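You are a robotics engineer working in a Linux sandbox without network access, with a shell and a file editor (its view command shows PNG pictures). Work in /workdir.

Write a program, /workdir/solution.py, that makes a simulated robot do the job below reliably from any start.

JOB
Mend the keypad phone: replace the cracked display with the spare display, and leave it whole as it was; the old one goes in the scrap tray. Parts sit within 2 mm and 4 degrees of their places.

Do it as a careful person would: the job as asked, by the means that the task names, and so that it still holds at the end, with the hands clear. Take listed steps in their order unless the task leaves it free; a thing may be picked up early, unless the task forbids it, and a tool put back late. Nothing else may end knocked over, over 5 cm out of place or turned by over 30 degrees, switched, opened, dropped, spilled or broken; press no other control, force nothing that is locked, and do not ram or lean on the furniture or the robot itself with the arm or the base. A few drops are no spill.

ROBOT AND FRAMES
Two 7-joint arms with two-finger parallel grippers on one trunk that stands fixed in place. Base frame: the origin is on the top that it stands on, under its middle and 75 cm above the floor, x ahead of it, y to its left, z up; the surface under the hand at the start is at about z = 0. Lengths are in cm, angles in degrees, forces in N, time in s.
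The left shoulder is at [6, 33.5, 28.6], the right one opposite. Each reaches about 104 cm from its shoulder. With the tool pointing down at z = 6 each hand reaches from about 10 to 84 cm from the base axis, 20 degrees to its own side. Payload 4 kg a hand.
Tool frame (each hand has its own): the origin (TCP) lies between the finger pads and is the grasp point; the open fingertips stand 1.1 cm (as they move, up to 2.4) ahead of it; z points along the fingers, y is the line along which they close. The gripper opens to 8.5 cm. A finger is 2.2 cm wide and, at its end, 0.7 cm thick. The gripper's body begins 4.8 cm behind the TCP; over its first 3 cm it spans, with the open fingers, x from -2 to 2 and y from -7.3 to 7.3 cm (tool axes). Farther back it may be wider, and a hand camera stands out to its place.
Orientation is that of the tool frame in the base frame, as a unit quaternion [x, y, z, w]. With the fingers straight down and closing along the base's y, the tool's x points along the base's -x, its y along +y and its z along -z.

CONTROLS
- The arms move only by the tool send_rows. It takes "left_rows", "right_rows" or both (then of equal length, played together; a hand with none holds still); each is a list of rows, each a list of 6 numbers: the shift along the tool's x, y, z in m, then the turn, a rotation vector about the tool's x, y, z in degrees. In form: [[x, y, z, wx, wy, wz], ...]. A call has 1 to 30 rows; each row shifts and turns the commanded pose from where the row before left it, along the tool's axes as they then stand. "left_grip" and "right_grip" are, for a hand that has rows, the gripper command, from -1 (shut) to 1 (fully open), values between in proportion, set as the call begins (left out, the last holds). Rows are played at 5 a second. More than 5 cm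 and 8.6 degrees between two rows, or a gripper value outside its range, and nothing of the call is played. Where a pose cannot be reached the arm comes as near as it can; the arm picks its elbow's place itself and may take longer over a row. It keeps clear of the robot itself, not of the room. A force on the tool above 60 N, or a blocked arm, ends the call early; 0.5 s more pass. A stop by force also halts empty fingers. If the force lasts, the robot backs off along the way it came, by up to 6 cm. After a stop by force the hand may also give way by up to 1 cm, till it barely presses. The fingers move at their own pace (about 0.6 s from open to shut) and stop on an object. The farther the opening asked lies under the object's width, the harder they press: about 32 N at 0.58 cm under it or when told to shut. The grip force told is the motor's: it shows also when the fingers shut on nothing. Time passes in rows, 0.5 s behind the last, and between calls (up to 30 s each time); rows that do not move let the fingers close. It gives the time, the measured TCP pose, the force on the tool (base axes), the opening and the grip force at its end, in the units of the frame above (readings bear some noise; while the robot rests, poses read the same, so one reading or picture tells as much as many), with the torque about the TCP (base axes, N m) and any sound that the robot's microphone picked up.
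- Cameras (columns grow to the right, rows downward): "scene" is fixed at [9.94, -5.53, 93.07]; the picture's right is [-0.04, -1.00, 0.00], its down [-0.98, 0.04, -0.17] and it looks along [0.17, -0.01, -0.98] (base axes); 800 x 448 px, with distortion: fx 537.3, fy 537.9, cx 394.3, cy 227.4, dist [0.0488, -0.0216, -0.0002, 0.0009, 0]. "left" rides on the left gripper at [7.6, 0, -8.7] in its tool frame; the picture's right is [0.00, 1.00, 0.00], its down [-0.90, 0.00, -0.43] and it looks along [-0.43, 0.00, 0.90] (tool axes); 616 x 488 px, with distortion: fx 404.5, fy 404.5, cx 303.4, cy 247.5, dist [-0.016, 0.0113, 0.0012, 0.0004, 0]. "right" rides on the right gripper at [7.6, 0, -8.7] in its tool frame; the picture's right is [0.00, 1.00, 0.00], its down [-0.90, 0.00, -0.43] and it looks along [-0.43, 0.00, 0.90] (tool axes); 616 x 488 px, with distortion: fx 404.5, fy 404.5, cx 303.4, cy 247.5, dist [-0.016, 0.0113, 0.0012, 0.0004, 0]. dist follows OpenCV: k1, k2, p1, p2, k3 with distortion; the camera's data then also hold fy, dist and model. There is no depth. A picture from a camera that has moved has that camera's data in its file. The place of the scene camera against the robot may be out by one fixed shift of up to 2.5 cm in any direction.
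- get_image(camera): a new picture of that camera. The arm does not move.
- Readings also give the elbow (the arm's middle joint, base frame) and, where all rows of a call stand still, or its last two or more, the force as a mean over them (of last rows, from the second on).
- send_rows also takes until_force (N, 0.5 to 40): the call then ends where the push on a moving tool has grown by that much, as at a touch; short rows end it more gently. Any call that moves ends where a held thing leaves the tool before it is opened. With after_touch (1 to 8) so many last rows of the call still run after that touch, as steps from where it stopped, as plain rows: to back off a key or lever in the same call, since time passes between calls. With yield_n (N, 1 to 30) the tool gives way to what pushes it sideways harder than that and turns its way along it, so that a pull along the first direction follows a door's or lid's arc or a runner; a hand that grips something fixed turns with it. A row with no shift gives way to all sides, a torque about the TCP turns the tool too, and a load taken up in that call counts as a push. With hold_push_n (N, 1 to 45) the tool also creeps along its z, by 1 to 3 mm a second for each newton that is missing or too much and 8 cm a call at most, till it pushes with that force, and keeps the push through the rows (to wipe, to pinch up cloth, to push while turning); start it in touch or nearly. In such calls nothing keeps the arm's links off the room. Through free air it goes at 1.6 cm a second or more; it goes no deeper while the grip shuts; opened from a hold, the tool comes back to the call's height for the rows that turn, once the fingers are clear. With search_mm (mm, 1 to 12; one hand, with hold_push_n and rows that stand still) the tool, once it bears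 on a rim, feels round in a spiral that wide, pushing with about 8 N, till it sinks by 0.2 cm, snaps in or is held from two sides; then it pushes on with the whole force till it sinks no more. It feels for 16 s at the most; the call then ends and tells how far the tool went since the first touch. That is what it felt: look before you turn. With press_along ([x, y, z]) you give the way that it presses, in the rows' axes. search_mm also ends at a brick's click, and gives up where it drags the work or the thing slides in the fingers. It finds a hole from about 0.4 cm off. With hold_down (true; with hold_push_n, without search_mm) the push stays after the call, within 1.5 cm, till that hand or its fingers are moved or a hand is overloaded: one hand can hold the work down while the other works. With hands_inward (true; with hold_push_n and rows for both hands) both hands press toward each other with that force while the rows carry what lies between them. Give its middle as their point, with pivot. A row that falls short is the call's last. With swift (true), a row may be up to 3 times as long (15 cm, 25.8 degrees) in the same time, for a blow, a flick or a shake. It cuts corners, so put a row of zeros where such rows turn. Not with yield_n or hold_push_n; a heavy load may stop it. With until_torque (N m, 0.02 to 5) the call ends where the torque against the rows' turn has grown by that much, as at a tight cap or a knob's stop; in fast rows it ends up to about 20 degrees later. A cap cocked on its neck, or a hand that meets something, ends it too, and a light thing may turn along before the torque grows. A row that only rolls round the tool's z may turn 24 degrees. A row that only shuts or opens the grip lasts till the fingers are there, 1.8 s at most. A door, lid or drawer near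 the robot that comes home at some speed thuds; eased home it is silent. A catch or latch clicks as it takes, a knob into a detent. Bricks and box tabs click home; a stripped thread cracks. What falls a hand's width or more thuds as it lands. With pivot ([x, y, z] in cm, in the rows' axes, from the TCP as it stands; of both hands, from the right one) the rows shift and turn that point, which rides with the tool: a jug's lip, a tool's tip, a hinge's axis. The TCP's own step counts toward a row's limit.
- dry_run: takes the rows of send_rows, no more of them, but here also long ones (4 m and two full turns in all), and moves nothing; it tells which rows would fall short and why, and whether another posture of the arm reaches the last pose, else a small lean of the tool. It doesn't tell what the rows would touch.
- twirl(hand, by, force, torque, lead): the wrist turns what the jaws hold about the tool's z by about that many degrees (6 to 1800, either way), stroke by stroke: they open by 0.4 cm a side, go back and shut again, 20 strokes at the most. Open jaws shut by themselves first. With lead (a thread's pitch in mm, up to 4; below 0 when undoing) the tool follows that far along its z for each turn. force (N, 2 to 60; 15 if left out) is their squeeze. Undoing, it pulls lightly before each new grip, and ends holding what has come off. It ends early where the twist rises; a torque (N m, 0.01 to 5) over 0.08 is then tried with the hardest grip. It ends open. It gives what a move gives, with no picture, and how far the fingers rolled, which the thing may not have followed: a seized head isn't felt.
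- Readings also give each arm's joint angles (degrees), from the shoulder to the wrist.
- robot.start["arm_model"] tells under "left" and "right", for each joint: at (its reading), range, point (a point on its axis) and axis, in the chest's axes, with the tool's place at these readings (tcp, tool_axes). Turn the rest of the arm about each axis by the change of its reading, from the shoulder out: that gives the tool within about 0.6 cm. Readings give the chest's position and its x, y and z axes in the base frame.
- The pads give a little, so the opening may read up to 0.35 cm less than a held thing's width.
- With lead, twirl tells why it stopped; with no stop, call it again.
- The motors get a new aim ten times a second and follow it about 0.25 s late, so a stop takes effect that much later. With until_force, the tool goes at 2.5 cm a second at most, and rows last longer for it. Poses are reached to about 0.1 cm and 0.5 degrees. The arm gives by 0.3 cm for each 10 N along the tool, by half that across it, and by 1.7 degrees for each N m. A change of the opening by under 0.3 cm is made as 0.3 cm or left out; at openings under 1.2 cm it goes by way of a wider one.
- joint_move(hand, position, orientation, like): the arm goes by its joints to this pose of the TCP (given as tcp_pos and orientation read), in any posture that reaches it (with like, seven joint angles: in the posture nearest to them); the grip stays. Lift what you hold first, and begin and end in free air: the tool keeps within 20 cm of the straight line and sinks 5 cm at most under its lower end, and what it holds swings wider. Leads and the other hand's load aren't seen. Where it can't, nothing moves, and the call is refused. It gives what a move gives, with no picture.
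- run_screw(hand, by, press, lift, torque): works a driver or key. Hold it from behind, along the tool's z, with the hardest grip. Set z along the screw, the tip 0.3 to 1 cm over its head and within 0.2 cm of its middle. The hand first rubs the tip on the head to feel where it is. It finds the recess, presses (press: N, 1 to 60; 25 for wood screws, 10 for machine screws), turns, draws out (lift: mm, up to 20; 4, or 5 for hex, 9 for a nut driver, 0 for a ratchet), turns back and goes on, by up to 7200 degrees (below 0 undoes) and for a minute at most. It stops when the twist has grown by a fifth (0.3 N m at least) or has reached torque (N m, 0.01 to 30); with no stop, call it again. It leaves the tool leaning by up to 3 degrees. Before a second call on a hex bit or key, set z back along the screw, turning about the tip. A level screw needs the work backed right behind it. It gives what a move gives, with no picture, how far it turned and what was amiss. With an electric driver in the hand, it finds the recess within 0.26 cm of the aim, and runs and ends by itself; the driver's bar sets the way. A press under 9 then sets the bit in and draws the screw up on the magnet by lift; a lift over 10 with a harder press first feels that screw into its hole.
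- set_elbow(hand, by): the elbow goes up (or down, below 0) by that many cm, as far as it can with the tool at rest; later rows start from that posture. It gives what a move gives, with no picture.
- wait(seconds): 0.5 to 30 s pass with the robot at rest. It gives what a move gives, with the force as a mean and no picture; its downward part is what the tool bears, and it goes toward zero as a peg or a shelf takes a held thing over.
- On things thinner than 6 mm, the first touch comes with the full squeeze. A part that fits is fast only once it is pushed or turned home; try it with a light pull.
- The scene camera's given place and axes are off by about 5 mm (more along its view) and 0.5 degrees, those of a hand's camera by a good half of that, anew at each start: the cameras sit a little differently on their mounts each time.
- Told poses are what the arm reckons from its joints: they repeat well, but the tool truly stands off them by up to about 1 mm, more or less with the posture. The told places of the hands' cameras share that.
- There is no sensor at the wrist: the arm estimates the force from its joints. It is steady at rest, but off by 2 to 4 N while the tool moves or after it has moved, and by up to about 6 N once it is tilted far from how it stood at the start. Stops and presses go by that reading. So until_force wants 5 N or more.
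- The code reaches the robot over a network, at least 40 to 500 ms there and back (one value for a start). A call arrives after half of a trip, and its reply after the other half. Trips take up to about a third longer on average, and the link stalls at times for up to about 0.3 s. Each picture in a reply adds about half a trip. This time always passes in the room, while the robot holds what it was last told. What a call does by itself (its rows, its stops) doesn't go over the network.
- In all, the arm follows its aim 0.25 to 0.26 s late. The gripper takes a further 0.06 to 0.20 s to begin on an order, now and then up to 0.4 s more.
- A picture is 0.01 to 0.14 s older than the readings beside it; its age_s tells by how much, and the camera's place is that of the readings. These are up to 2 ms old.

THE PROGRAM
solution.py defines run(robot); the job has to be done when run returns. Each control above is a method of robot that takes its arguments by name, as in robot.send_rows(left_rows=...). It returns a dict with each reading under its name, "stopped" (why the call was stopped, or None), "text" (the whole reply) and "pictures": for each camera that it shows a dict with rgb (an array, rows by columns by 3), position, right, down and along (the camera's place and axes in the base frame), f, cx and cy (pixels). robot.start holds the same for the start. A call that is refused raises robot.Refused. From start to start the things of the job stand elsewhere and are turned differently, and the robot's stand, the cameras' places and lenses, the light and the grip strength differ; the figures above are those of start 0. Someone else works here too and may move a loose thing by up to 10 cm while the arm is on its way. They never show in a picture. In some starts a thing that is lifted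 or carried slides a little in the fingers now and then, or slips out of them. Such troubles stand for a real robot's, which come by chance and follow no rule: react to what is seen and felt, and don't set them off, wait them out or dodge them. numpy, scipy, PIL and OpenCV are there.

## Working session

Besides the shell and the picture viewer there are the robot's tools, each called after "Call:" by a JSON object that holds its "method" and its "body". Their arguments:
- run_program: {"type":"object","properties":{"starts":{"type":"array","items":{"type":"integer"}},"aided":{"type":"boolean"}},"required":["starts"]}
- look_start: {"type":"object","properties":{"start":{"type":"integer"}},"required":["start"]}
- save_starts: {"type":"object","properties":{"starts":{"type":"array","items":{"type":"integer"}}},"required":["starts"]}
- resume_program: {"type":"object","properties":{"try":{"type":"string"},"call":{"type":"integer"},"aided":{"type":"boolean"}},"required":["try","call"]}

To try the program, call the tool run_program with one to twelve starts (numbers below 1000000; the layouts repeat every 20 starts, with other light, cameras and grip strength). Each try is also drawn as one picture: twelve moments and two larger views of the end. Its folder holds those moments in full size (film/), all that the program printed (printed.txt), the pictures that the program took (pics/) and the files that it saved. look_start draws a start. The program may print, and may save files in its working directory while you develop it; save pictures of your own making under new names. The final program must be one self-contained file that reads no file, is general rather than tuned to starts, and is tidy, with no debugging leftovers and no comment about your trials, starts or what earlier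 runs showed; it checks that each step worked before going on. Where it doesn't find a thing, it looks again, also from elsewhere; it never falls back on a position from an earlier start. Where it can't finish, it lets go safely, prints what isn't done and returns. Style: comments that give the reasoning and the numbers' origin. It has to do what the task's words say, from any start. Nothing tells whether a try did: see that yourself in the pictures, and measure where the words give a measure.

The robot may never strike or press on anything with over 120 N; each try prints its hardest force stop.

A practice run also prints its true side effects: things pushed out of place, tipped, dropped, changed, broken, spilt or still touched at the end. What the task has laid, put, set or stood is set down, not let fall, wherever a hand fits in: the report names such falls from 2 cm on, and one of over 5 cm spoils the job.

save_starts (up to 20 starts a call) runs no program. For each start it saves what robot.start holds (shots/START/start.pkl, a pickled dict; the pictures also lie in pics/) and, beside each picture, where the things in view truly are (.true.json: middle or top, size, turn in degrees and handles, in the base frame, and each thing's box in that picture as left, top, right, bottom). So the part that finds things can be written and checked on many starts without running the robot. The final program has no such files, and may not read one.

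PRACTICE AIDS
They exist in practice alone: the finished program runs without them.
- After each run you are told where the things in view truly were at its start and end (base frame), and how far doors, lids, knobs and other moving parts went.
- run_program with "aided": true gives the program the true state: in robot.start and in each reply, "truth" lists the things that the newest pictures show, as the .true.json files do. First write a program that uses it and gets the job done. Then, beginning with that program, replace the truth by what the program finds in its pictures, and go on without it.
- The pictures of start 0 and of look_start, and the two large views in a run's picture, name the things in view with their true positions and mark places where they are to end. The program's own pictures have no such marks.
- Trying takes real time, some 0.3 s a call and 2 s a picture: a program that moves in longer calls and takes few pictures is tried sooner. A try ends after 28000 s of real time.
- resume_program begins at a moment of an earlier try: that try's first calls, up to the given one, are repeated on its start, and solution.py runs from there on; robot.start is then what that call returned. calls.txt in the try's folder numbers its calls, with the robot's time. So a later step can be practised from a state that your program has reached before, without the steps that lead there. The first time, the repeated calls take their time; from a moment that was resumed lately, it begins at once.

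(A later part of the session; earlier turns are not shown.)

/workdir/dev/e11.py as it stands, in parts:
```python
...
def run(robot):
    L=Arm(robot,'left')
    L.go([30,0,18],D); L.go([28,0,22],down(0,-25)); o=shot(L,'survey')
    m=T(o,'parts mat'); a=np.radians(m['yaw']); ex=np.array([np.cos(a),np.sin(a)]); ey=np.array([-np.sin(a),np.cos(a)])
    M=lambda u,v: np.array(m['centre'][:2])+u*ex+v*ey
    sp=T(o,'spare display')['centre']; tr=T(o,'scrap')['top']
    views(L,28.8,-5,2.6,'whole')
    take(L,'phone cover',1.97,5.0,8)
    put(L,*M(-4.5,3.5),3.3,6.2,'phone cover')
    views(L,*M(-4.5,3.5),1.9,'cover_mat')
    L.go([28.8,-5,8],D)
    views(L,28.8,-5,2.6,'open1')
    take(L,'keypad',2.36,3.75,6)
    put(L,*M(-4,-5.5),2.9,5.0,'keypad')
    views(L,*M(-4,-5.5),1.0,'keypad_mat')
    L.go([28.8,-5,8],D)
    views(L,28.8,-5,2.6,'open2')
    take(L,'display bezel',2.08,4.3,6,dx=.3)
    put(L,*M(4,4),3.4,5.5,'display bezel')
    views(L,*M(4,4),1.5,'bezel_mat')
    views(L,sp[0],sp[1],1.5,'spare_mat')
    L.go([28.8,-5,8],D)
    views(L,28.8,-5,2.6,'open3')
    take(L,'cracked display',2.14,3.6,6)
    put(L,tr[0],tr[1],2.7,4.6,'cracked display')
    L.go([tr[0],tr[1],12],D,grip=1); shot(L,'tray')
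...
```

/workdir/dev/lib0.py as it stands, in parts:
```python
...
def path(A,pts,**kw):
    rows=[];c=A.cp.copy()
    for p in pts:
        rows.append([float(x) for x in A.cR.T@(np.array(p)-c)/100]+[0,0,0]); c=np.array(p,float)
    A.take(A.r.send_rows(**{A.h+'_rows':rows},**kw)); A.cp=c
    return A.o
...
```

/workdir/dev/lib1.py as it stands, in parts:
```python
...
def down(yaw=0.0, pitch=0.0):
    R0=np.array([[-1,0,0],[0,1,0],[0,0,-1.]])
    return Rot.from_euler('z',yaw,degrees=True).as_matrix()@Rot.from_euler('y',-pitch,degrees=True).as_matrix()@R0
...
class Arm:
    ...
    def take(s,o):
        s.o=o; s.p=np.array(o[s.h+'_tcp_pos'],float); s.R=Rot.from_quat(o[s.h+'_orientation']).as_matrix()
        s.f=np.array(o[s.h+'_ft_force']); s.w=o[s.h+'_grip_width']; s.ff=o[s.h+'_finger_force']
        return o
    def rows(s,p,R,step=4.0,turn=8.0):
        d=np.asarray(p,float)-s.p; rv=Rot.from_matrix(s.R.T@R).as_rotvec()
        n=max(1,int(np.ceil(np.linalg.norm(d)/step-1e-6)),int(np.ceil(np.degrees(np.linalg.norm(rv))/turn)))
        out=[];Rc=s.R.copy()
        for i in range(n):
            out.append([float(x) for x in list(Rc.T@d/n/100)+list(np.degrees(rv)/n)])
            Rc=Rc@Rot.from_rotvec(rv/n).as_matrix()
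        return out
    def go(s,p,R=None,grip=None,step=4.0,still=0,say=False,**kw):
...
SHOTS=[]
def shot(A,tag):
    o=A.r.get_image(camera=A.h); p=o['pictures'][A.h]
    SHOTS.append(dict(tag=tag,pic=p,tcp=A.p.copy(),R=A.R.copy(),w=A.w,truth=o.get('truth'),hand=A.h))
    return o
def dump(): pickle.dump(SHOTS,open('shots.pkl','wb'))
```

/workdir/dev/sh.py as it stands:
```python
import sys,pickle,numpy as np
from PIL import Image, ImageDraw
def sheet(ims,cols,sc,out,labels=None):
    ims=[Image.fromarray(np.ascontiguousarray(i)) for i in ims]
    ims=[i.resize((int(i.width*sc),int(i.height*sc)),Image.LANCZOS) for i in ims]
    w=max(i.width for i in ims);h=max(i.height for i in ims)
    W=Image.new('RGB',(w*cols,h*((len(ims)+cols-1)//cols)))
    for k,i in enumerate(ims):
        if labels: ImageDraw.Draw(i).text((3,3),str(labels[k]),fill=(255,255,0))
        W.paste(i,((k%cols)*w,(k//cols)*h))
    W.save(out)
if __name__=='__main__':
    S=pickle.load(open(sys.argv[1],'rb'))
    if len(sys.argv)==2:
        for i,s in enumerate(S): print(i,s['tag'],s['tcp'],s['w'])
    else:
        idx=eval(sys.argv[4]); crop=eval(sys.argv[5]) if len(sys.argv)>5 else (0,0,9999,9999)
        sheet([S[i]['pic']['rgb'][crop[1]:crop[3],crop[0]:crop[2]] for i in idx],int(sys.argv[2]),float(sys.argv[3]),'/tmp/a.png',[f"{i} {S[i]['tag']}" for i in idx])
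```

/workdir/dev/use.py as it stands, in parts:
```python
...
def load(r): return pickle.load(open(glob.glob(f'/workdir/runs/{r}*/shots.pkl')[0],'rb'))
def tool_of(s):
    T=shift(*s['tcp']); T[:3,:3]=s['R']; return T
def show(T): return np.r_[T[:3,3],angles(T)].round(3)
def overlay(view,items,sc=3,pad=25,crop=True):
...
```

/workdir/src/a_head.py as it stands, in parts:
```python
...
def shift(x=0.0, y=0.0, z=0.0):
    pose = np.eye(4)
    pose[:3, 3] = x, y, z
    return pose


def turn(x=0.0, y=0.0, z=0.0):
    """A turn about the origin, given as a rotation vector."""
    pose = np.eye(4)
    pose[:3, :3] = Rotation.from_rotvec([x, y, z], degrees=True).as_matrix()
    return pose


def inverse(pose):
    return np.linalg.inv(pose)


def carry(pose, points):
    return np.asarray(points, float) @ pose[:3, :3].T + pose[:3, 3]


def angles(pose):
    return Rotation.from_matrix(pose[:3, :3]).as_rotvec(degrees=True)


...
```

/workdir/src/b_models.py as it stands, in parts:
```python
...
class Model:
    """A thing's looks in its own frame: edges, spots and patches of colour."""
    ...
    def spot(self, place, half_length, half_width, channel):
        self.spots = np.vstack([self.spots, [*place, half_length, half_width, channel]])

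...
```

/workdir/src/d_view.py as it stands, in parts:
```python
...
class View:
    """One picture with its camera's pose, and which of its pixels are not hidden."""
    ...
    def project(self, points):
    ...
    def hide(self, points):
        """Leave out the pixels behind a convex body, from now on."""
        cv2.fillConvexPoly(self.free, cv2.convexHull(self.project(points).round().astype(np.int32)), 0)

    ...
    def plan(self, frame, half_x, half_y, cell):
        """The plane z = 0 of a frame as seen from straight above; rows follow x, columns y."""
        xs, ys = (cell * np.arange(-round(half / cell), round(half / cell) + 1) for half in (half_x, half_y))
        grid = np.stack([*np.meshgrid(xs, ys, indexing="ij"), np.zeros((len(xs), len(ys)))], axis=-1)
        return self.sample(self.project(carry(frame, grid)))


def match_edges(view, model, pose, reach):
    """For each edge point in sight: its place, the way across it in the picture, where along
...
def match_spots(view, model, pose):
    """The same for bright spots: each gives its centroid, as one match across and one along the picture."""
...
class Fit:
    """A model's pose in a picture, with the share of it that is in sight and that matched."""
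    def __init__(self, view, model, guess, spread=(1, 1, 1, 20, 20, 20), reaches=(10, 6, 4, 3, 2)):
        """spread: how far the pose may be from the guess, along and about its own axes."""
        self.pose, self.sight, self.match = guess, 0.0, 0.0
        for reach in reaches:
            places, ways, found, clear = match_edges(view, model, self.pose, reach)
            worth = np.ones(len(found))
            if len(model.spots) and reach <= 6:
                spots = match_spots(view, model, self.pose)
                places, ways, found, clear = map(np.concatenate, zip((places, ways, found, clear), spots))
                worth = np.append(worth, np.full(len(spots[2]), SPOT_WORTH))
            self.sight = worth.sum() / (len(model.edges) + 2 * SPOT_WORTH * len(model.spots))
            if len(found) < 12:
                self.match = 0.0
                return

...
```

View /tmp/a.png

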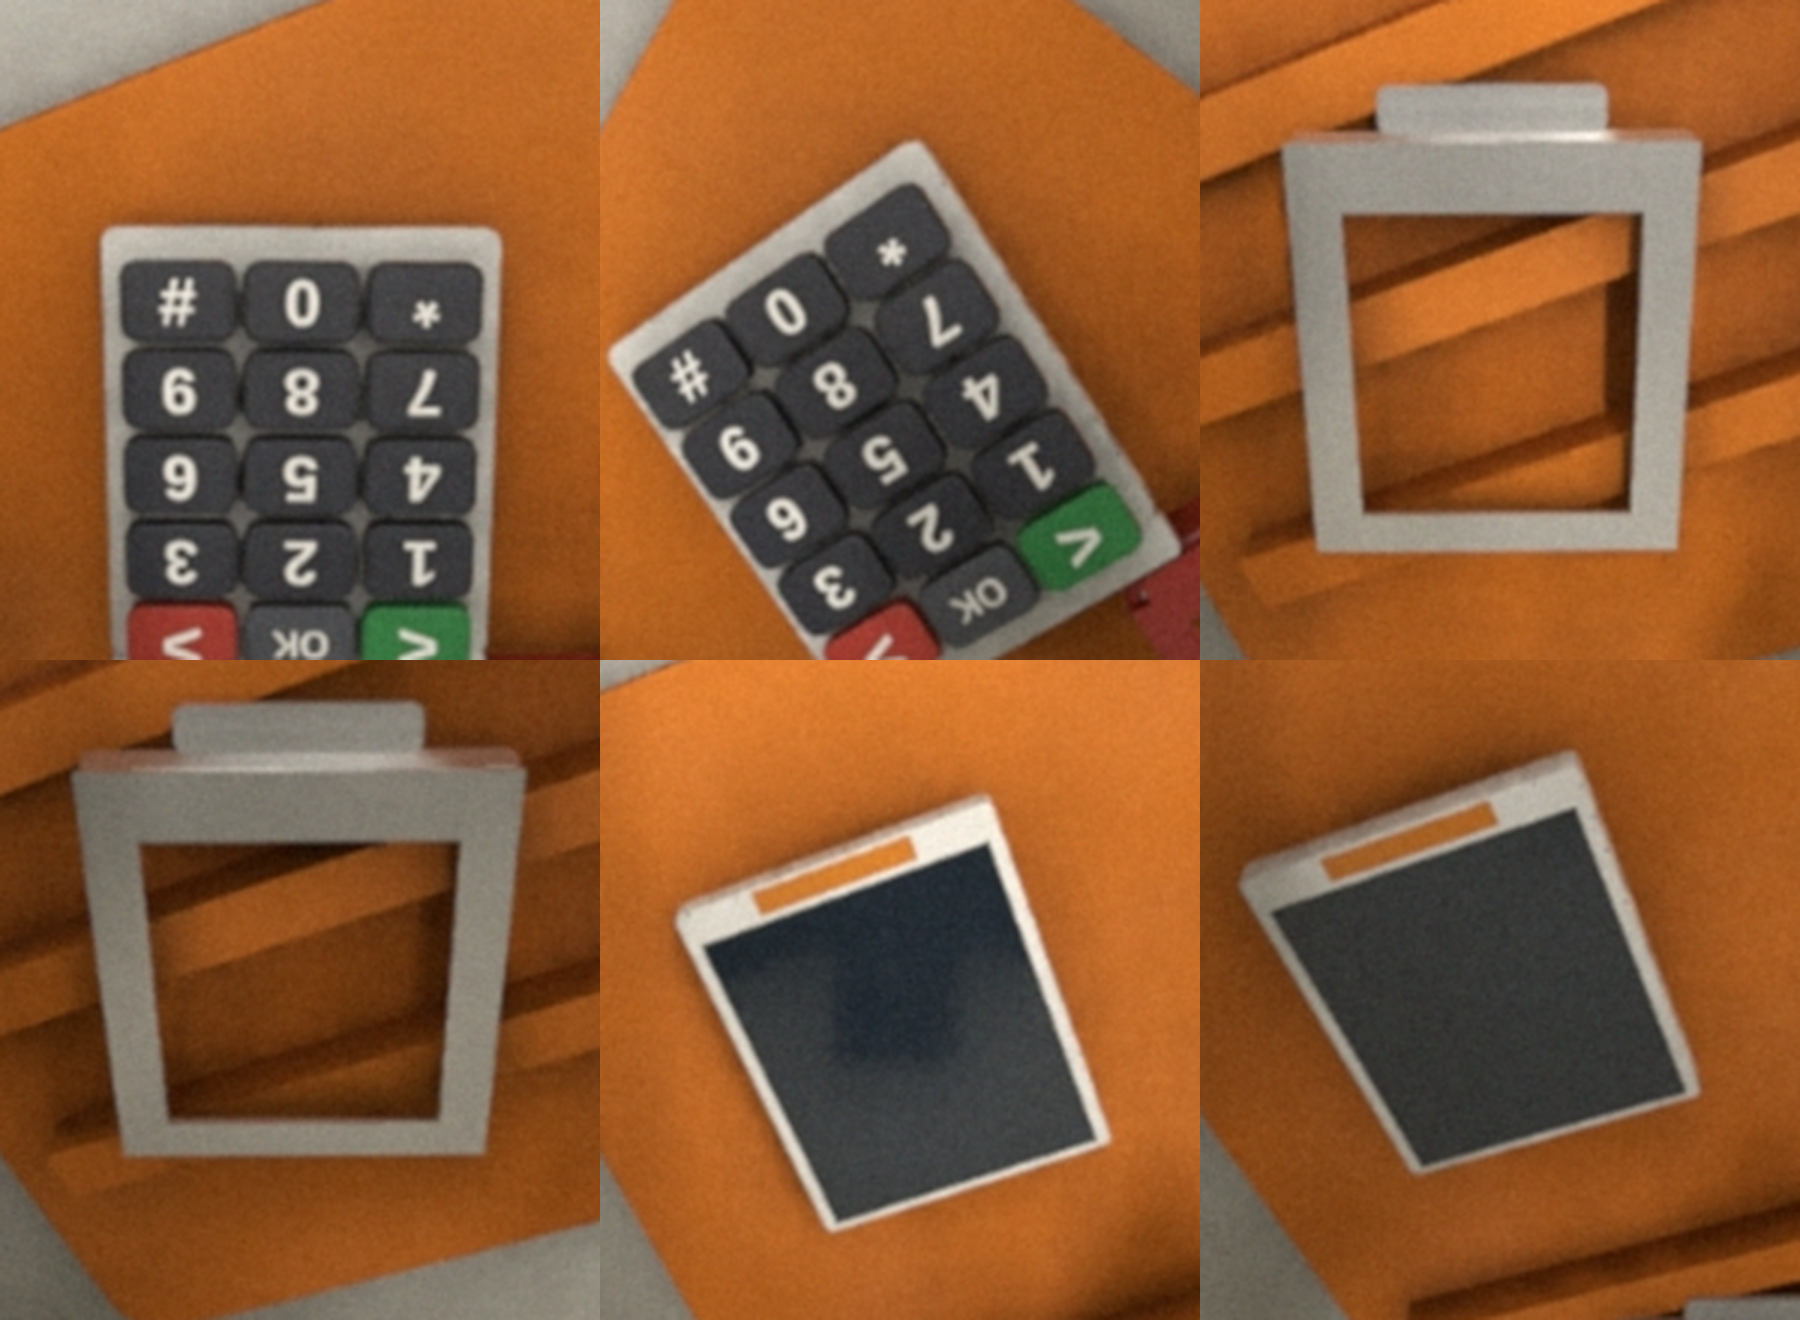

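```bash
cd /workdir; cat > dev/f3.py <<'E'
exec(open('/workdir/dev/use.py').read())
S=load('012'); cal=np.array([.017,.092,.051,-.034,.561,-.276]); C=shift(*cal[:3])@turn(*cal[3:])
def V(i):
    v=View(S[i]['pic']); v.camera=v.camera@C; return v
PH=shift(28.79,-4.92,0)@turn(z=.39)
ims=[]
for i in (1,20,21,22,39,64):
    v=V(i); print(i,S[i]['tcp'],show(v.camera))
    rgb,seen=v.plan(PH@shift(z=1.0),8.5,4.5,.02)
    im=np.clip(rgb*150,0,255).astype(np.uint8); im[:,225]=(0,255,255); ims.append(im)
sheet(ims,3,1,'/tmp/a.png')
E
python3 dev/f3.py
```

```text
1 [30.23 -4.92  6.04] [ 22.665  -4.773  14.674 113.166 113.463  26.255]
20 [30.41 -4.97  6.1 ] [ 22.825  -4.783  14.763 112.928 113.763  25.599]
21 [30.24 -4.98  9.18] [ 22.685  -4.952  17.814 112.658 114.2    26.393]
22 [32.42 -5.06  5.6 ] [ 29.283  -4.853  16.57  126.972 127.274   1.224]
39 [30.35 -4.92  6.11] [ 22.785  -4.782  14.753 112.538 114.077  25.854]
64 [30.35 -4.96  6.13] [ 22.785  -4.903  14.773 112.966 113.882  26.29 ]
```

View /tmp/a.png

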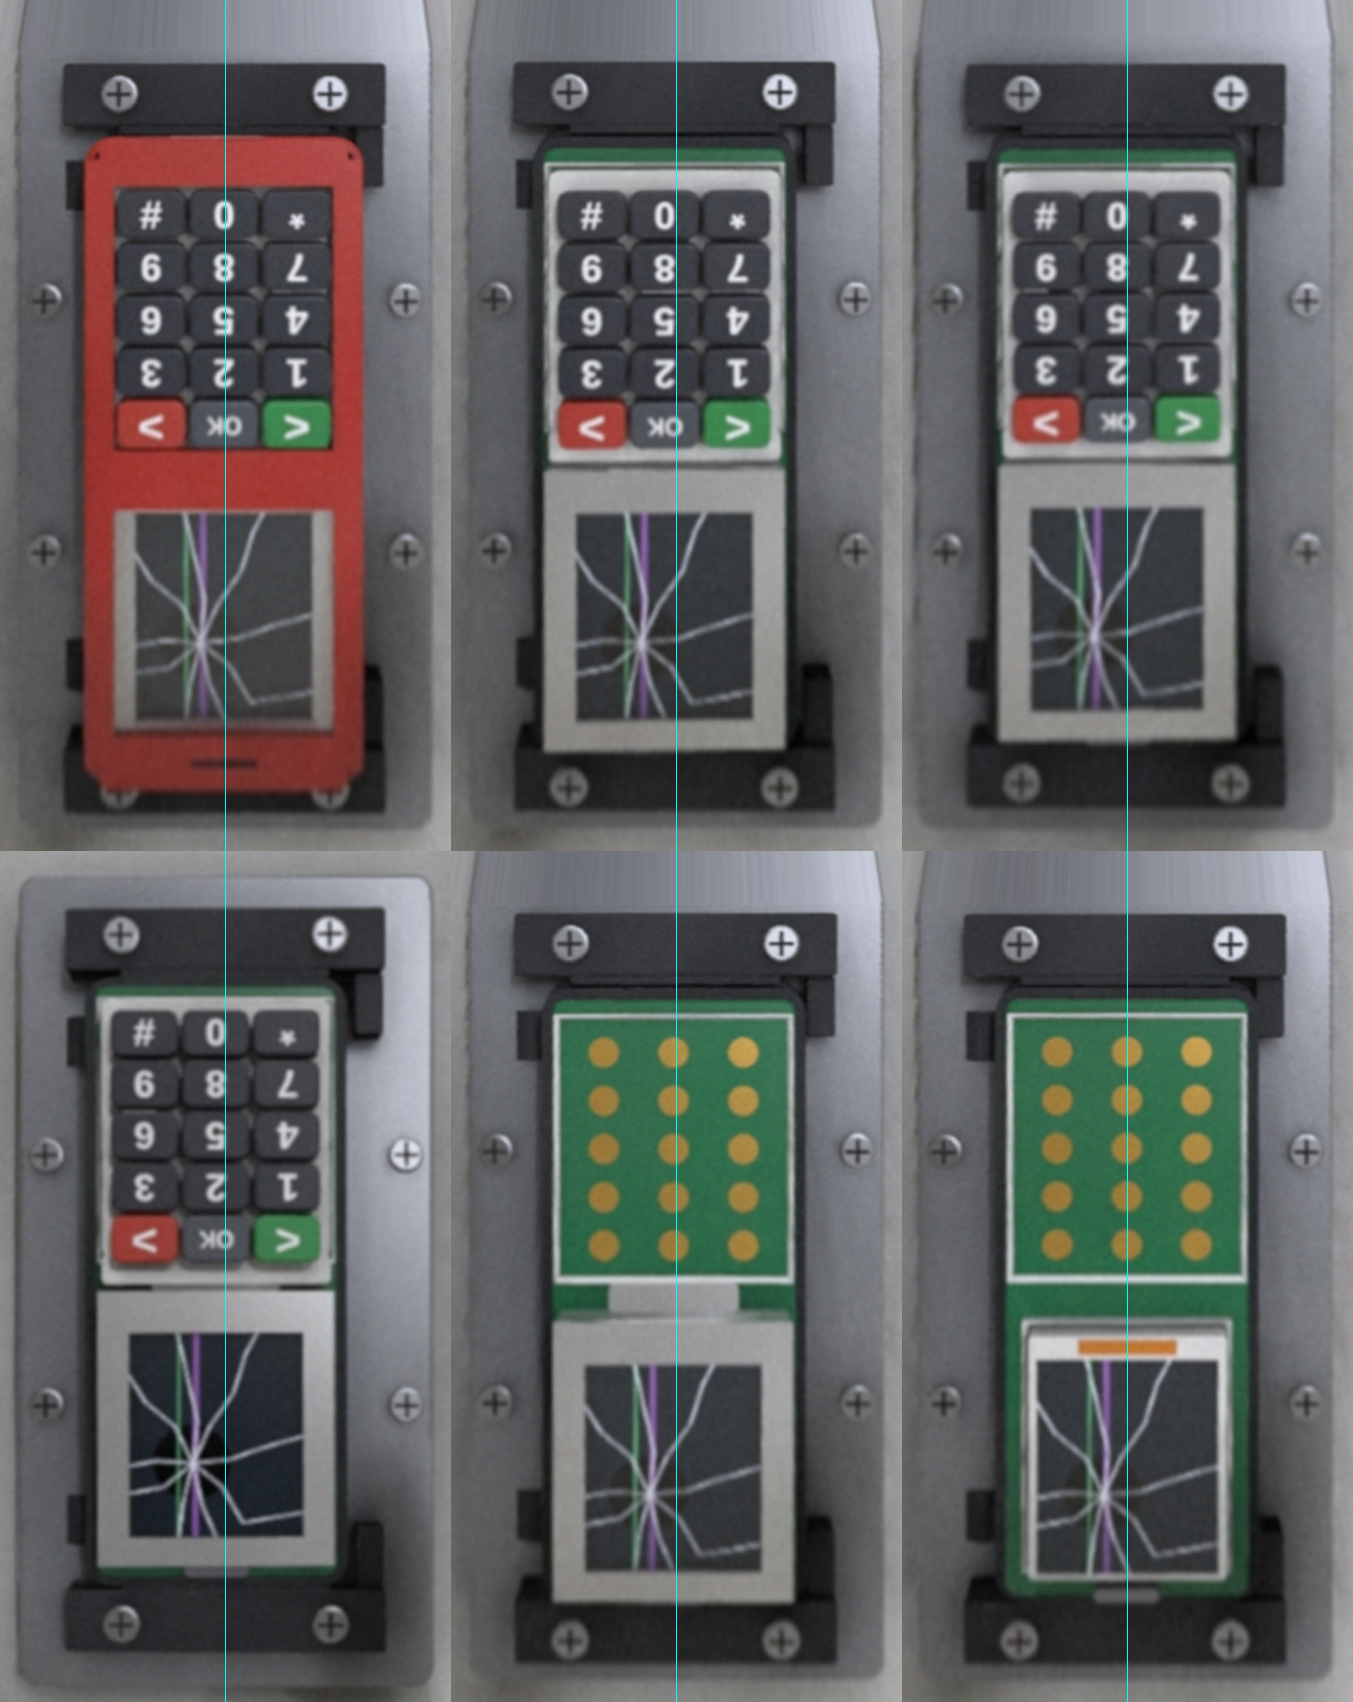

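```bash
cd /workdir; sed -i 's/if len(model.spots) and reach <= 6:/if len(model.spots):/' src/d_view.py; cat > dev/ba2.py <<'E'
exec(open('/workdir/dev/use.py').read())
from scipy.optimize import least_squares
import json
P0=dict(cl=5.78,cw=2.49,cz=0,cwall=.8,k0=-4.92,k1=-.29,kw=1.93,kt=.12,d0=.79,d1=4.75,dw=1.93,dt=.12,
 kl=2.22,kv=1.88,kz=-.03,kwall=.45,b0=-2.65,b1=2.65,bv=2.1,bz=-.45,bwall=.2,
 zl=2.47,zw=2.13,zwall=.4,w0=-1.77,w1=1.93,ww=1.55,wt=.05,t0=-3.0,tz=-.4,
 pl=2.2,pw=1.8,pwall=.35,s0=-1.75,s1=2.1,sw=1.65,o0=-2.12,o1=-1.85,
 pu=-2.8,pp=.9,pq=1.3,e0=-5.58,ez=0,r0=-5.33,r1=-.32,i0=-5.25,i1=-.4,iw=2.14,rz=.1,
 hc=.65,uk=-2.6,hk=.75,ub=2.77,hb=.48,ud=2.7,hd=.4)
for i in range(15): P0[f'gx{i}']=0; P0[f'gy{i}']=0
if os.path.exists('dev/par.json'): P0.update(json.load(open('dev/par.json')))
CNT={}
class M(Model):
    def edge(s,a,b,o,i,ou='any',wall=0.):
        a,b=np.array(a,float),np.array(b,float); L=np.linalg.norm(b-a); n=CNT.setdefault((s.name,len(s.edges)),int(np.clip(L/.2,2,24)))
        t=(np.arange(n)[:,None]+.5)/n
        s.edges=np.vstack([s.edges,np.c_[a+(b-a)*t,np.tile([*((b-a)/L),*o,wall,COLOURS.index(i),COLOURS.index(ou)],(n,1))]])
def draw(P):
    class p: pass
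    for k,v in P.items(): setattr(p,k,v)
    c=M('cover',11.6,5,-.8,0); c.box(-p.cl,p.cl,p.cw,p.cz,'red',wall=p.cwall,corner=.8); c.box(p.k0,p.k1,p.kw,0,'red',wall=p.kt,hole=True); c.box(p.d0,p.d1,p.dw,0,'red',wall=p.dt,hole=True)
    k=M('keypad',5.3,4.2,-.7,0); kb=M('kbase',5.3,4.2,-.7,0)
    for i in range(5):
        for j in range(3):
            x,y=(i-2)*p.pp,(j-1)*p.pq; col='dark' if i<4 else ('red','dark','green')[j]
            k.spot((x+P[f'gx{3*i+j}'],y+P[f'gy{3*i+j}'],0),.33,.42,2)
            if i in (0,4): w=np.sign(i-2); k.edge((w*p.kl,y-.35,p.kz),(w*p.kl,y+.35,p.kz),(w,0,0),col,'light',p.kwall)
            if j!=1: w=j-1; k.edge((x-.2,w*p.kv,p.kz),(x+.2,w*p.kv,p.kz),(0,w,0),col,'light',p.kwall)
    kb.box(p.b0,p.b1,p.bv,p.bz,'light',wall=p.bwall,corner=.3)
    z=M('bezel',5,4.3,-.45,0); z.box(-p.zl,p.zl,p.zw,0,'light',wall=p.zwall,sides='frl'); z.box(p.w0,p.w1,p.ww,0,'light',wall=p.wt,hole=True)
    zw=M('bwin',5,4.3,-.45,0); zw.box(p.w0,p.w1,p.ww,0,'light',wall=p.wt,hole=True,sides='rl')
    zt=M('tongue',5,4.3,-.45,0); zt.edge((p.t0,-.95,p.tz),(p.t0,.95,p.tz),(-1,0,0),'light')
    for w in (-1,1): zt.edge((-p.zl,w*1.3,0),(-p.zl,w*2,0),(-1,0,0),'light',wall=p.zwall)
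    d=M('display',4.4,3.6,-.4,0); d.box(p.s0,p.s1,p.sw,0,'dark','light'); d.box(p.o0,p.o1,.9,0,'orange','light',sides='nf',corner=.15)
    do=M('dout',4.4,3.6,-.4,0); do.box(-p.pl,p.pl,p.pw,0,'light',wall=p.pwall)
    b=M('board',11.9,5,-1,0)
    for i in range(5):
        for j in range(3): b.spot((p.pu+(i-2)*p.pp,(j-1)*p.pq,0),.42,.42,0)
    b.box(p.i0,p.i1,p.iw,p.rz,'light','green',wall=p.rz,hole=True,corner=.3,sides='nrl')
    be=M('bend',11.9,5,-1,0); be.box(p.e0,5.5,2.25,p.ez,'green','dark',sides='n',corner=.4); be.box(p.r0,p.r1,2.2,p.rz,'light','green',wall=p.rz,sides='n',corner=.3)
    I=np.eye(4); K=shift(p.uk,0,p.hk); Z=shift(p.ub,0,p.hb); D=shift(p.ud,0,p.hd); Cv=shift(0,0,p.hc)
    return dict(whole=[(c,Cv),(k,K),(zw,Z)],open1=[(k,K),(z,Z),(be,I)],open2=[(b,I),(be,I),(z,Z)],open3=[(b,I),(be,I),(d,D)],
        cover=[(c,I)],keypad=[(k,I),(kb,I)],bezel=[(z,I),(zt,I)],spare=[(d,I),(do,I)])
def merge(items):
    m=Model('x',1,1,0,0)
    for a,T in items:
        e=a.edges.copy(); e[:,:3]+=T[:3,3]; s=a.spots.copy(); s[:,:3]+=T[:3,3]; m.edges=np.vstack([m.edges,e]); m.spots=np.vstack([m.spots,s])
    return m
S=load('012'); Z=load('009')
def tr(s,name,dz,du=0):
    t=[x for x in s['truth'] if x['name']==name][0]; return shift(*t['centre'])@turn(z=t['yaw']+90)@shift(du,0,dz)
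PH=shift(28.8,-5,1.95)
G=[(0,'whole',S[1:7],PH),(0,'open1',S[20:26],PH@shift(y=-.1)),(0,'open2',S[39:45],PH),(0,'open3',S[64:70],PH),(0,'cover',S[14:20],tr(S[14],'phone cover',.4)),
   (0,'keypad',S[33:39],tr(S[33],'keypad',0)@turn(y=-14)@shift(z=.35)),(0,'bezel',S[52:58],tr(S[52],'display bezel',.25,.25)),(0,'spare',S[58:64],tr(S[58],'spare display',.2)),
   (1,'whole',Z[1:7],PH),(1,'open1',Z[18:24],PH),(1,'keypad',Z[29:35],tr(Z[29],'keypad',.35)),(1,'spare',Z[52:58],tr(Z[52],'spare display',.2))]
def D6(q): return shift(*q[:3])@turn(*q[3:])
cal=np.array([[.017,.092,.051,-.034,.561,-.276],[0,0,0,0,0,0]],float)
def fmask(v,s):
    T=tool_of(s); w=s['w']/2; tip=1.1
    for sd in (-1,1):
        v.hide(carry(T,[[x,sd*y,z] for x in(-1.3,1.3) for y in (w-.15,w+.9) for z in (tip+.2,tip-4)]))
        v.hide(carry(T,[[x,sd*y,z] for x in(-1.5,1.5) for y,z in ((w+.3,tip-1),(w+1.6,tip-1),(w+.3,tip-6),(w+4,tip-6))]))
views=[]
for gi,(c,st,ss,T) in enumerate(G):
    for s in ss: v=View(s['pic']); v.told=v.camera.copy(); fmask(v,s); views.append((gi,v))
names=list(P0); P=dict(P0); poses=[g[3] for g in G]; vc=np.zeros((len(views),6))
def places(v,m,T):
    e=m.edges; eye=carry(inverse(T),v.camera[:3,3]); pl=e[:,:3].copy(); pl[:,2]-=e[:,9]*(np.sum((eye-pl)*e[:,6:9],1)>0); return pl,(np.sum((eye-e[:,:3])*e[:,6:9],1)>0)
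for it in range(4):
    Ms={k:merge(v) for k,v in draw(P).items()}; obs=[]
    for vi,(gi,v) in enumerate(views):
        m=Ms[G[gi][1]]; v.camera=v.told@D6(cal[G[gi][0]])@D6(vc[vi])
        f=Fit(v,m,poses[gi],(.3,.3,.2,1,1,2),(10,6,4,3,2) if it==0 else (3,2)); T=f.pose
        if it==3: print(G[gi][1],show(inverse(poses[gi])@T),round(f.match,2),round(f.sight,2))
        pl,w,fo,cl=match_edges(v,m,T,2); al,face=places(v,m,T); idx=np.array([np.argmin(abs(al-p).sum(1)) for p in pl]); ok=cl>.1
        ps,ws,fs,cs=match_spots(v,m,T) if len(m.spots) else (np.zeros((0,3)),np.zeros((0,2)),np.zeros(0),0)
        si=np.array([np.argmin(abs(m.spots[:,:3]-p).sum(1)) for p in ps],int)
        obs.append((idx[ok],face[idx[ok]],si,np.vstack([w[ok],ws]),np.r_[fo[ok],fs],np.r_[np.ones(ok.sum()),np.full(len(si),2.)]))
    n=len(names); ng=len(G); nv=len(views)
    def res1(Ms,vi,c,g,q):
        gi,v=views[vi]; m=Ms[G[gi][1]]; idx,face,si,w,fo,wt=obs[vi]; v.camera=v.told@D6(c)@D6(q)
        pl=m.edges[idx,:3].copy(); pl[:,2]-=m.edges[idx,9]*face
        return ((v.project(carry(poses[gi]@D6(g),np.vstack([pl,m.spots[si,:3]])))*w).sum(1)-fo)*wt
    for gn in range(5):
        Ms={k:merge(v) for k,v in draw(P).items()}; Md=[{k:merge(v) for k,v in draw({**P,a:P[a]+1e-3}).items()} for a in names]
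        N=n+12+6*ng+6*nv; H=np.zeros((N,N)); b=np.zeros(N); z6=np.zeros(6); E=np.eye(6)*1e-3; allr=[]
        for vi,(gi,v) in enumerate(views):
            ci=G[gi][0]; r=res1(Ms,vi,cal[ci],z6,vc[vi]); allr.append(r)
            J=[res1(m,vi,cal[ci],z6,vc[vi]) for m in Md]+[res1(Ms,vi,cal[ci]+e,z6,vc[vi]) for e in E]+[res1(Ms,vi,cal[ci],e,vc[vi]) for e in E]+[res1(Ms,vi,cal[ci],z6,vc[vi]+e) for e in E]
            J=(np.array(J).T-r[:,None])/1e-3; col=np.r_[np.arange(n),n+6*ci+np.arange(6),n+12+6*gi+np.arange(6),n+12+6*ng+6*vi+np.arange(6)]
            w=1/(1+(r/(5 if it==0 and gn<2 else .6))**2)/.7**2; H[np.ix_(col,col)]+=J.T@(J*w[:,None]); b[col]+=J.T@(w*r)
        sig=np.r_[[.002 if a in('pp','pq') else .15 for a in names],[.3,.3,.3,.5,.5,.5]*2,np.ravel([[1,1,1,.15,.15,9] if g[1]!='keypad' or g[0] else [1,1,1,9,9,9] for g in G]),[.03,.03,.03,.08,.08,.08]*nv]
        gp=np.ravel([np.r_[0,0,0,angles(inverse(G[i][3])@poses[i])[:2],0] for i in range(ng)])
        cur=np.r_[[P[a]-({'pp':.9,'pq':1.3}.get(a,P0[a])) for a in names],cal.ravel(),gp,vc.ravel()]
        d=-np.linalg.solve(H+np.diag(1/sig**2),b+cur/sig**2); cov=np.sqrt(np.diag(np.linalg.inv(H+np.diag(1/sig**2))))
        for i,a in enumerate(names): P[a]+=d[i]
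        cal+=d[n:n+12].reshape(2,6); poses=[T@D6(d[n+12+6*i:n+18+6*i]) for i,T in enumerate(poses)]; vc+=d[n+12+6*ng:].reshape(-1,6)
    print('rms',np.median(abs(np.concatenate(allr)))*1.48)
print(cal); print(vc.std(0))
for g,T in zip(G,poses): print(g[1],show(T))
print(' '.join(f'{a}={P[a]:.3f}({cov[i]*1000:.0f})' for i,a in enumerate(names)))
json.dump(P,open('dev/par.json','w')); pickle.dump((cal,poses),open('dev/cal.pkl','wb'))
E
time python3 dev/ba2.py | awk 'NR<=3 || NR>75 || (NR%6==4)'
```

```text
rms 0.20250502099164236
rms 0.19471322764782598
rms 0.19140300447945263
whole [ 0.002  0.    -0.001  0.002 -0.043  0.   ] 0.89 1.0
open1 [ 0.001 -0.001 -0.001 -0.248 -0.02  -0.002] 0.99 1.0
open2 [-0.    -0.     0.002  0.217 -0.008  0.018] 1.0 1.0
open3 [ 0.    -0.    -0.     0.11   0.009  0.01 ] 0.98 1.0
cover [-0.002 -0.    -0.01   0.019 -0.17   0.015] 0.91 1.0
keypad [-0.001 -0.    -0.     0.006 -0.093  0.006] 1.0 1.0
bezel [ 0.001  0.001 -0.006 -0.134 -0.214 -0.013] 1.0 1.0
spare [-0.001  0.     0.003  0.025  0.043  0.003] 1.0 1.0
whole [-0.    -0.     0.003 -0.061  0.002  0.003] 0.91 1.0
open1 [-0.     0.001 -0.     0.116  0.008 -0.011] 0.98 1.0
keypad [ 0.004  0.    -0.003 -0.033  0.027 -0.007] 0.98 1.0
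spare [-0.    -0.     0.     0.017  0.046  0.002] 1.0 1.0
rms 0.19098839343807072
[[ 0.064  0.029  0.013 -0.056  0.353  0.175]
 [ 0.096 -0.043  0.134 -0.197 -0.354  0.061]]
[0.011 0.013 0.016 0.033 0.024 0.023]
whole [28.717 -4.952  1.931  0.046 -0.14  -0.118]
open1 [28.782 -5.109  1.964 -0.489  0.118 -0.046]
open2 [28.757 -4.979  1.925  0.069 -0.087 -0.113]
open3 [28.741 -4.903  1.904  0.12   0.114 -0.026]
cover [38.166 20.842  1.75   0.028 -0.075  0.228]
keypad [ 29.682  17.192   1.63    0.054 -14.131  -0.34 ]
bezel [41.556 13.076  1.37   0.064  0.004  0.063]
spare [33.015  9.15   1.431  0.086 -0.058 20.872]
whole [28.819 -4.886  1.975  0.012 -0.153  0.004]
open1 [28.844 -4.867  1.967  0.098 -0.157  0.087]
keypad [25.492 20.309  1.065  0.062 -0.035 -0.132]
spare [26.499 11.404  1.493  0.023 -0.015  4.395]
cl=5.801(9) cw=2.484(4) cz=-0.071(8) cwall=0.862(17) k0=-4.948(8) k1=-0.327(4) kw=1.939(3) kt=-0.035(8) d0=0.791(4) d1=4.808(9) dw=1.959(3) dt=0.169(9) kl=2.267(4) kv=1.875(3) kz=-0.060(6) kwall=0.211(15) b0=-2.607(5) b1=2.650(6) bv=2.105(4) bz=-0.384(7) bwall=0.240(22) zl=2.524(5) zw=2.173(3) zwall=0.017(19) w0=-1.742(5) w1=1.984(6) ww=1.589(3) wt=0.006(6) t0=-3.029(7) tz=-0.399(21) pl=2.200(4) pw=1.800(3) pwall=0.375(9) s0=-1.784(4) s1=2.080(5) sw=1.638(3) o0=-2.137(5) o1=-1.889(5) pu=-2.822(7) pp=0.900(1) pq=1.299(2) e0=-5.591(9) ez=-0.107(8) r0=-5.346(9) r1=-0.320(150) i0=-5.263(9) i1=-0.404(150) iw=2.129(3) rz=0.066(10) hc=0.639(10) uk=-2.606(5) hk=0.746(8) ub=2.696(7) hb=0.443(9) ud=2.707(10) hd=0.388(12) gx0=-0.048(3) gy0=0.025(3) gx1=-0.047(3) gy1=0.009(2) gx2=0.056(3) gy2=-0.008(3) gx3=-0.017(3) gy3=0.022(3) gx4=-0.022(3) gy4=0.008(2) gx5=0.031(3) gy5=-0.014(3) gx6=0.001(3) gy6=0.031(3) gx7=0.012(3) gy7=0.005(2) gx8=-0.005(3) gy8=-0.026(3) gx9=0.028(3) gy9=0.009(3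) gx10=0.022(3) gy10=0.001(2) gx11=0.001(3) gy11=-0.010(3) gx12=0.084(3) gy12=0.030(3) gx13=0.060(3) gy13=0.025(2) gx14=0.082(3) gy14=-0.015(3)
real	1m2.545s
user	1m33.627s
sys	0m6.345s
```

```bash
cd /workdir; cat > dev/f4.py <<'E'
exec(open('/workdir/dev/use.py').read())
from scipy.optimize import least_squares
S=load('012'); Z=load('009'); cal,poses=pickle.load(open('dev/cal.pkl','rb'))
def D6(q): return shift(*q[:3])@turn(*q[3:])
def draw(q):
    tip,xb,c,zr,y0=q
    m=Model('f',2.2,8.5,-2.65,1.1)
    for side in (-1,1):
        y=y0*side
        m.edge((0.61,y,tip),(-0.6,y,tip),(0,0,1),'dark')
        m.edge((xb,y,0.51),(xb,y,-2.5),(-1,0,0),'dark')
        m.edge((c,y+.05*side,c),(c,y+.66*side,c),(1,0,1),'dark')
        m.edge((xb,y+.03*side,zr),(xb,y+.3*side,zr),(-1,0,-1),'dark')
    return m
q0=np.array([1.1,-1.1,.95,-2.65,4.25]); m=draw(q0)
for ci,SS,idx in ((0,S,[0,1,2,3,4,5,6,20,39,64,77]),(1,Z,[0,1,2,3,4,5,6,18,19])):
    obs=[]
    for i in idx:
        s=SS[i]; v=View(s['pic']); v.camera=v.camera@D6(cal[ci]); T=tool_of(s)
        f=Fit(v,m,T,(.3,.3,.3,.3,.3,.3),(14,10,6,4,3,2)); print(i,show(inverse(T)@f.pose),round(f.match,2),s['w'])
        pl,w,fo,cl=match_edges(v,m,f.pose,3); obs.append((v,T,w,fo,cl,f.pose))
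    def res(q): 
        e=draw(q[:5]).edges[:,:3]
        return np.concatenate([((v.project(carry(T@shift(y=q[5]),e))*w).sum(1)-fo)*(cl>.2) for v,T,w,fo,cl,_ in obs]+[[(q[4]-4.25)*1000]])
    r=least_squares(res,np.r_[q0,0],loss='soft_l1',f_scale=.5); print(r.x,np.std(r.fun))
ims=[overlay(obs[0][0],[(draw(r.x[:5]),obs[0][1]@shift(y=r.x[5]))],3)]
sheet(ims,1,1,'/tmp/a.png')
E
python3 dev/f4.py
```

```text
0 [ 0.118  0.125  0.051 -0.018  0.007  0.01 ] 0.89 8.51
1 [ 0.099  0.118 -0.006  0.017 -0.001 -0.042] 0.9 8.51
2 [ 0.103  0.057 -0.052 -0.069  0.006  0.062] 0.9 8.51
3 [ 0.062  0.143  0.053  0.004  0.005 -0.037] 0.88 8.51
4 [ 0.188  0.04   0.052 -0.045 -0.002  0.011] 0.9 8.51
5 [ 0.062  0.148  0.024 -0.151  0.009  0.147] 0.9 8.51
6 [ 0.133  0.13  -0.    -0.055  0.005  0.031] 0.94 8.51
20 [ 0.164  0.12   0.002 -0.106 -0.014  0.037] 0.9 8.51
39 [ 0.118  0.126  0.    -0.159  0.016  0.086] 0.9 8.51
64 [ 0.084  0.077  0.058 -0.071 -0.015  0.039] 0.97 8.47
77 [ 0.106  0.073  0.001 -0.068 -0.009  0.039] 0.87 8.51
[ 1.11  -0.985  1.016 -2.61   4.25   0.112] 1.3522639368515992
0 [ 0.014  0.079 -0.007  0.075  0.01  -0.062] 0.92 8.5
1 [ 0.109  0.161  0.017  0.046 -0.001 -0.014] 0.9 8.5
2 [ 0.062  0.11   0.058 -0.065  0.018  0.009] 0.9 8.5
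3 [ 0.02   0.158  0.021  0.017  0.011 -0.059] 0.88 8.5
4 [ 0.127  0.08  -0.045 -0.025  0.004 -0.035] 0.9 8.5
5 [-0.047  0.063  0.03   0.006  0.012  0.023] 0.94 8.5
6 [ 0.077  0.141 -0.039 -0.025 -0.004 -0.038] 0.9 8.5
18 [ 0.062  0.156  0.019 -0.026 -0.004  0.025] 0.9 8.5
19 [ 0.088  0.084  0.045 -0.046  0.016  0.02 ] 0.93 8.5
[ 1.115 -1.039  0.984 -2.621  4.25   0.12 ] 1.4963958721597392
```

View /tmp/a.png

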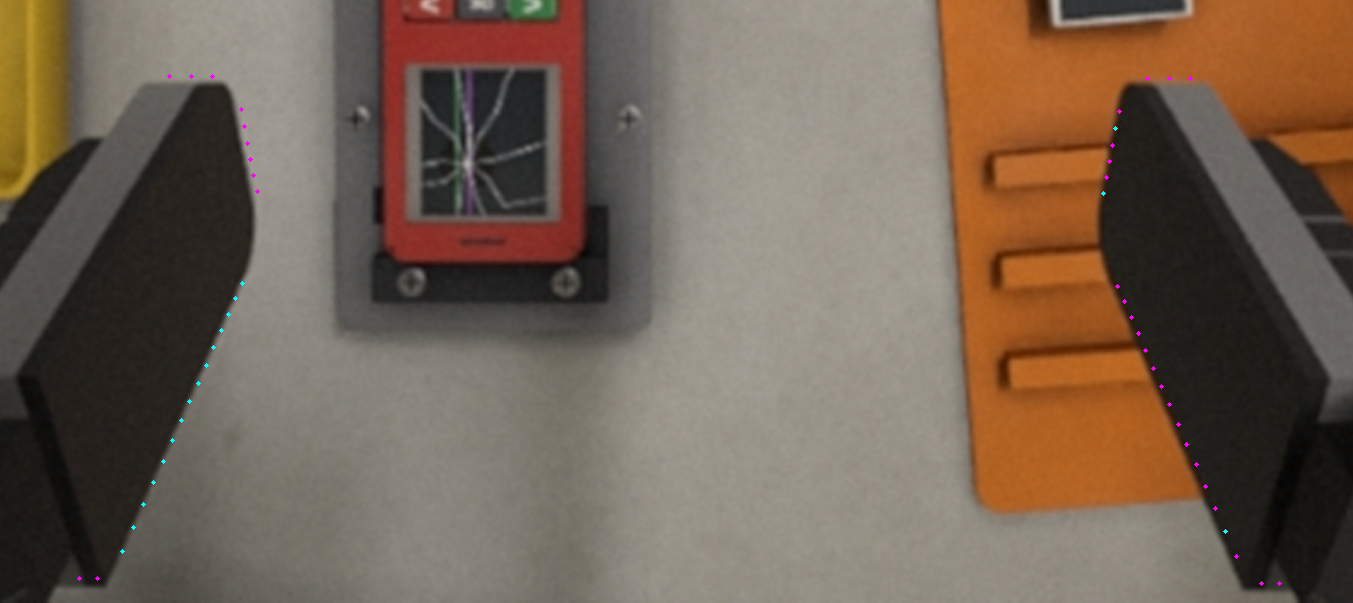

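```bash
cd /workdir; cat > dev/e13.py <<'E'
D=down()
def run(robot):
    L=Arm(robot,'left'); o=robot.start
    x,y,_=T(o,'keypad phone')['centre']
    L.go([30,10,30],D); L.go([x+1.5,y,12],D); L.go([x+1.5,y,6],D)
    rng=np.random.default_rng(0)
    for k in range(14):
        d=np.zeros(3) if k==0 else rng.normal(size=3)*(.05 if k<6 else .15 if k<10 else 1)*[1,1,.3]
        L.take(robot.send_rows(left_rows=[[*(D.T@d/100),0,0,0]]))
        a=L.p.copy(); shot(L,'a'); SHOTS[-1]['d']=d
        L.take(robot.wait(seconds=.5)); shot(L,'b'); L.take(robot.wait(seconds=1.0)); shot(L,'c')
    dump()
    sp=T(o,'spare display'); print(sp,T(o,'parts mat'))
    L.go([x,y,10],D); L.go([*sp['centre'][:2],10],down(sp['yaw']+90),say=True)
    for p,yw in [([11.8,9.7,3.5],sp['yaw']+90),([11.8,9.7,3.5],30),([11.8,9.7,3.5],-30),([12,17,3],0),([12,17,3],-30),([12,17,3],30),([10,5,3.5],0),([13,0,3.5],0),([8,15,3.5],0)]:
        r=robot.dry_run(left_rows=L.rows(p,down(yw))); print(p,yw,{k:v for k,v in r.items() if k!='truth'})
E
cat dev/lib1.py dev/e13.py > solution.py
```

```text
(no output)
```

Call:
{"method": "run_program", "body": {"starts": [8], "aided": true}}

```text
start 8: the program ran to its end; ended at 60 s after 98 calls; force stops 0; side effects: none; picture: runs/014_start8/film.png
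truly, at the start (base frame, cm): spare display middle [11.8, 9.7, 1.3], turned -101.0 degrees; keypad middle [21.2, -5.0, 2.3], turned -90.0 degrees; display bezel middle [26.3, -5.0, 2.2], turned -90.0 degrees; phone cover middle [23.8, -5.0, 2.2], turned -90.0 degrees; cracked display middle [26.5, -5.0, 2.2], turned -90.0 degrees; scrap top [28.4, -26.2, 0.4], turned -70.0 degrees; leaflet middle [52.8, 0.1, 13.3], turned -90.0 degrees; scrap tray middle [28.4, -26.2, 1.1], turned -70.0 degrees; keypad phone middle [23.8, -5.0, 1.5], turned -90.0 degrees; parts mat middle [18.1, 13.1, 0.6], turned -101.0 degrees
truly, at the end (base frame, cm): keypad middle [21.2, -5.0, 2.3], turned -90.0 degrees; display bezel middle [26.3, -5.0, 2.2], turned -90.0 degrees; phone cover middle [23.8, -5.0, 2.2], turned -90.0 degrees; cracked display middle [26.5, -5.0, 2.2], turned -90.0 degrees; scrap top [28.4, -26.2, 0.4], turned -70.0 degrees; parts mat middle [18.1, 13.1, 0.6], turned -101.0 degrees; keypad phone middle [23.8, -5.0, 1.5], turned -90.0 degrees; scrap tray middle [28.4, -26.2, 1.1], turned -70.0 degrees; leaflet middle [52.8, 0.1, 13.3], turned -90.0 degrees
res': {}}
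[12, 17, 3] 0 {'stopped': None, 'text': 'left hand would fall short: row 2, 3 (row 2: joint 4 at its end (1 is at the shoulder); short by 3.2 cm and 4.0 degrees; no clear posture reaches the last pose from here; it does with the tool turned by [11.0, 11.0, 0.0] degrees about the base axes)', 'left hand would fall short': 'row 2, 3 (row 2: joint 4 at its end (1 is at the shoulder); short by 3.2 cm and 4.0 degrees; no clear posture reaches the last pose from here; it does with the tool turned by [11.0, 11.0, 0.0] degrees about the base axes)', 'pictures': {}}
[12, 17, 3] -30 {'stopped': None, 'text': 'left hand would fall short: row 2, 3 (row 2: joint 4 at its end (1 is at the shoulder); short by 3.2 cm and 6.0 degrees; no clear posture reaches the last pose from here; it does with the tool turned by [7.0, 13.0, 0.0] degrees about the base axes)', 'left hand would fall short': 'row 2, 3 (row 2: joint 4 at its end (1 is at the shoulder); short by 3.2 cm and 6.0 degrees; no clear posture reaches the last pose from here; it does with the tool turned by [7.0, 13.0, 0.0] degrees about the base axes)', 'pictures': {}}
[12, 17, 3] 30 {'stopped': None, 'text': 'left hand would fall short: row 3, 4, 5, 6 (row 3: joint 4 at its end (1 is at the shoulder); short by 1.6 cm and 6.0 degrees; no clear posture reaches the last pose from here; it does with the tool turned by [13.0, 8.0, 0.0] degrees about the base axes)', 'left hand would fall short': 'row 3, 4, 5, 6 (row 3: joint 4 at its end (1 is at the shoulder); short by 1.6 cm and 6.0 degrees; no clear posture reaches the last pose from here; it does with the tool turned by [13.0, 8.0, 0.0] degrees about the base axes)', 'pictures': {}}
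[10, 5, 3.5] 0 {'stopped': None, 'text': 'every row is in reach', 'every row is in reach': '', 'pictures': {}}
[13, 0, 3.5] 0 {'stopped': None, 'text': 'every row is in reach', 'every row is in reach': '', 'pictures': {}}
[8, 15, 3.5] 0 {'stopped': None, 'text': 'left hand would fall short: row 2, 3 (row 2: joint 4 at its end (1 is at the shoulder); short by 2.6 cm and 3.0 degrees; no clear posture reaches the last pose from here; it does with the tool turned by [11.0, 11.0, 0.0] degrees about the base axes)', 'left hand would fall short': 'row 2, 3 (row 2: joint 4 at its end (1 is at the shoulder); short by 2.6 cm and 3.0 degrees; no clear posture reaches the last pose from here; it does with the tool turned by [11.0, 11.0, 0.0] degrees about the base axes)', 'pictures': {}}
```

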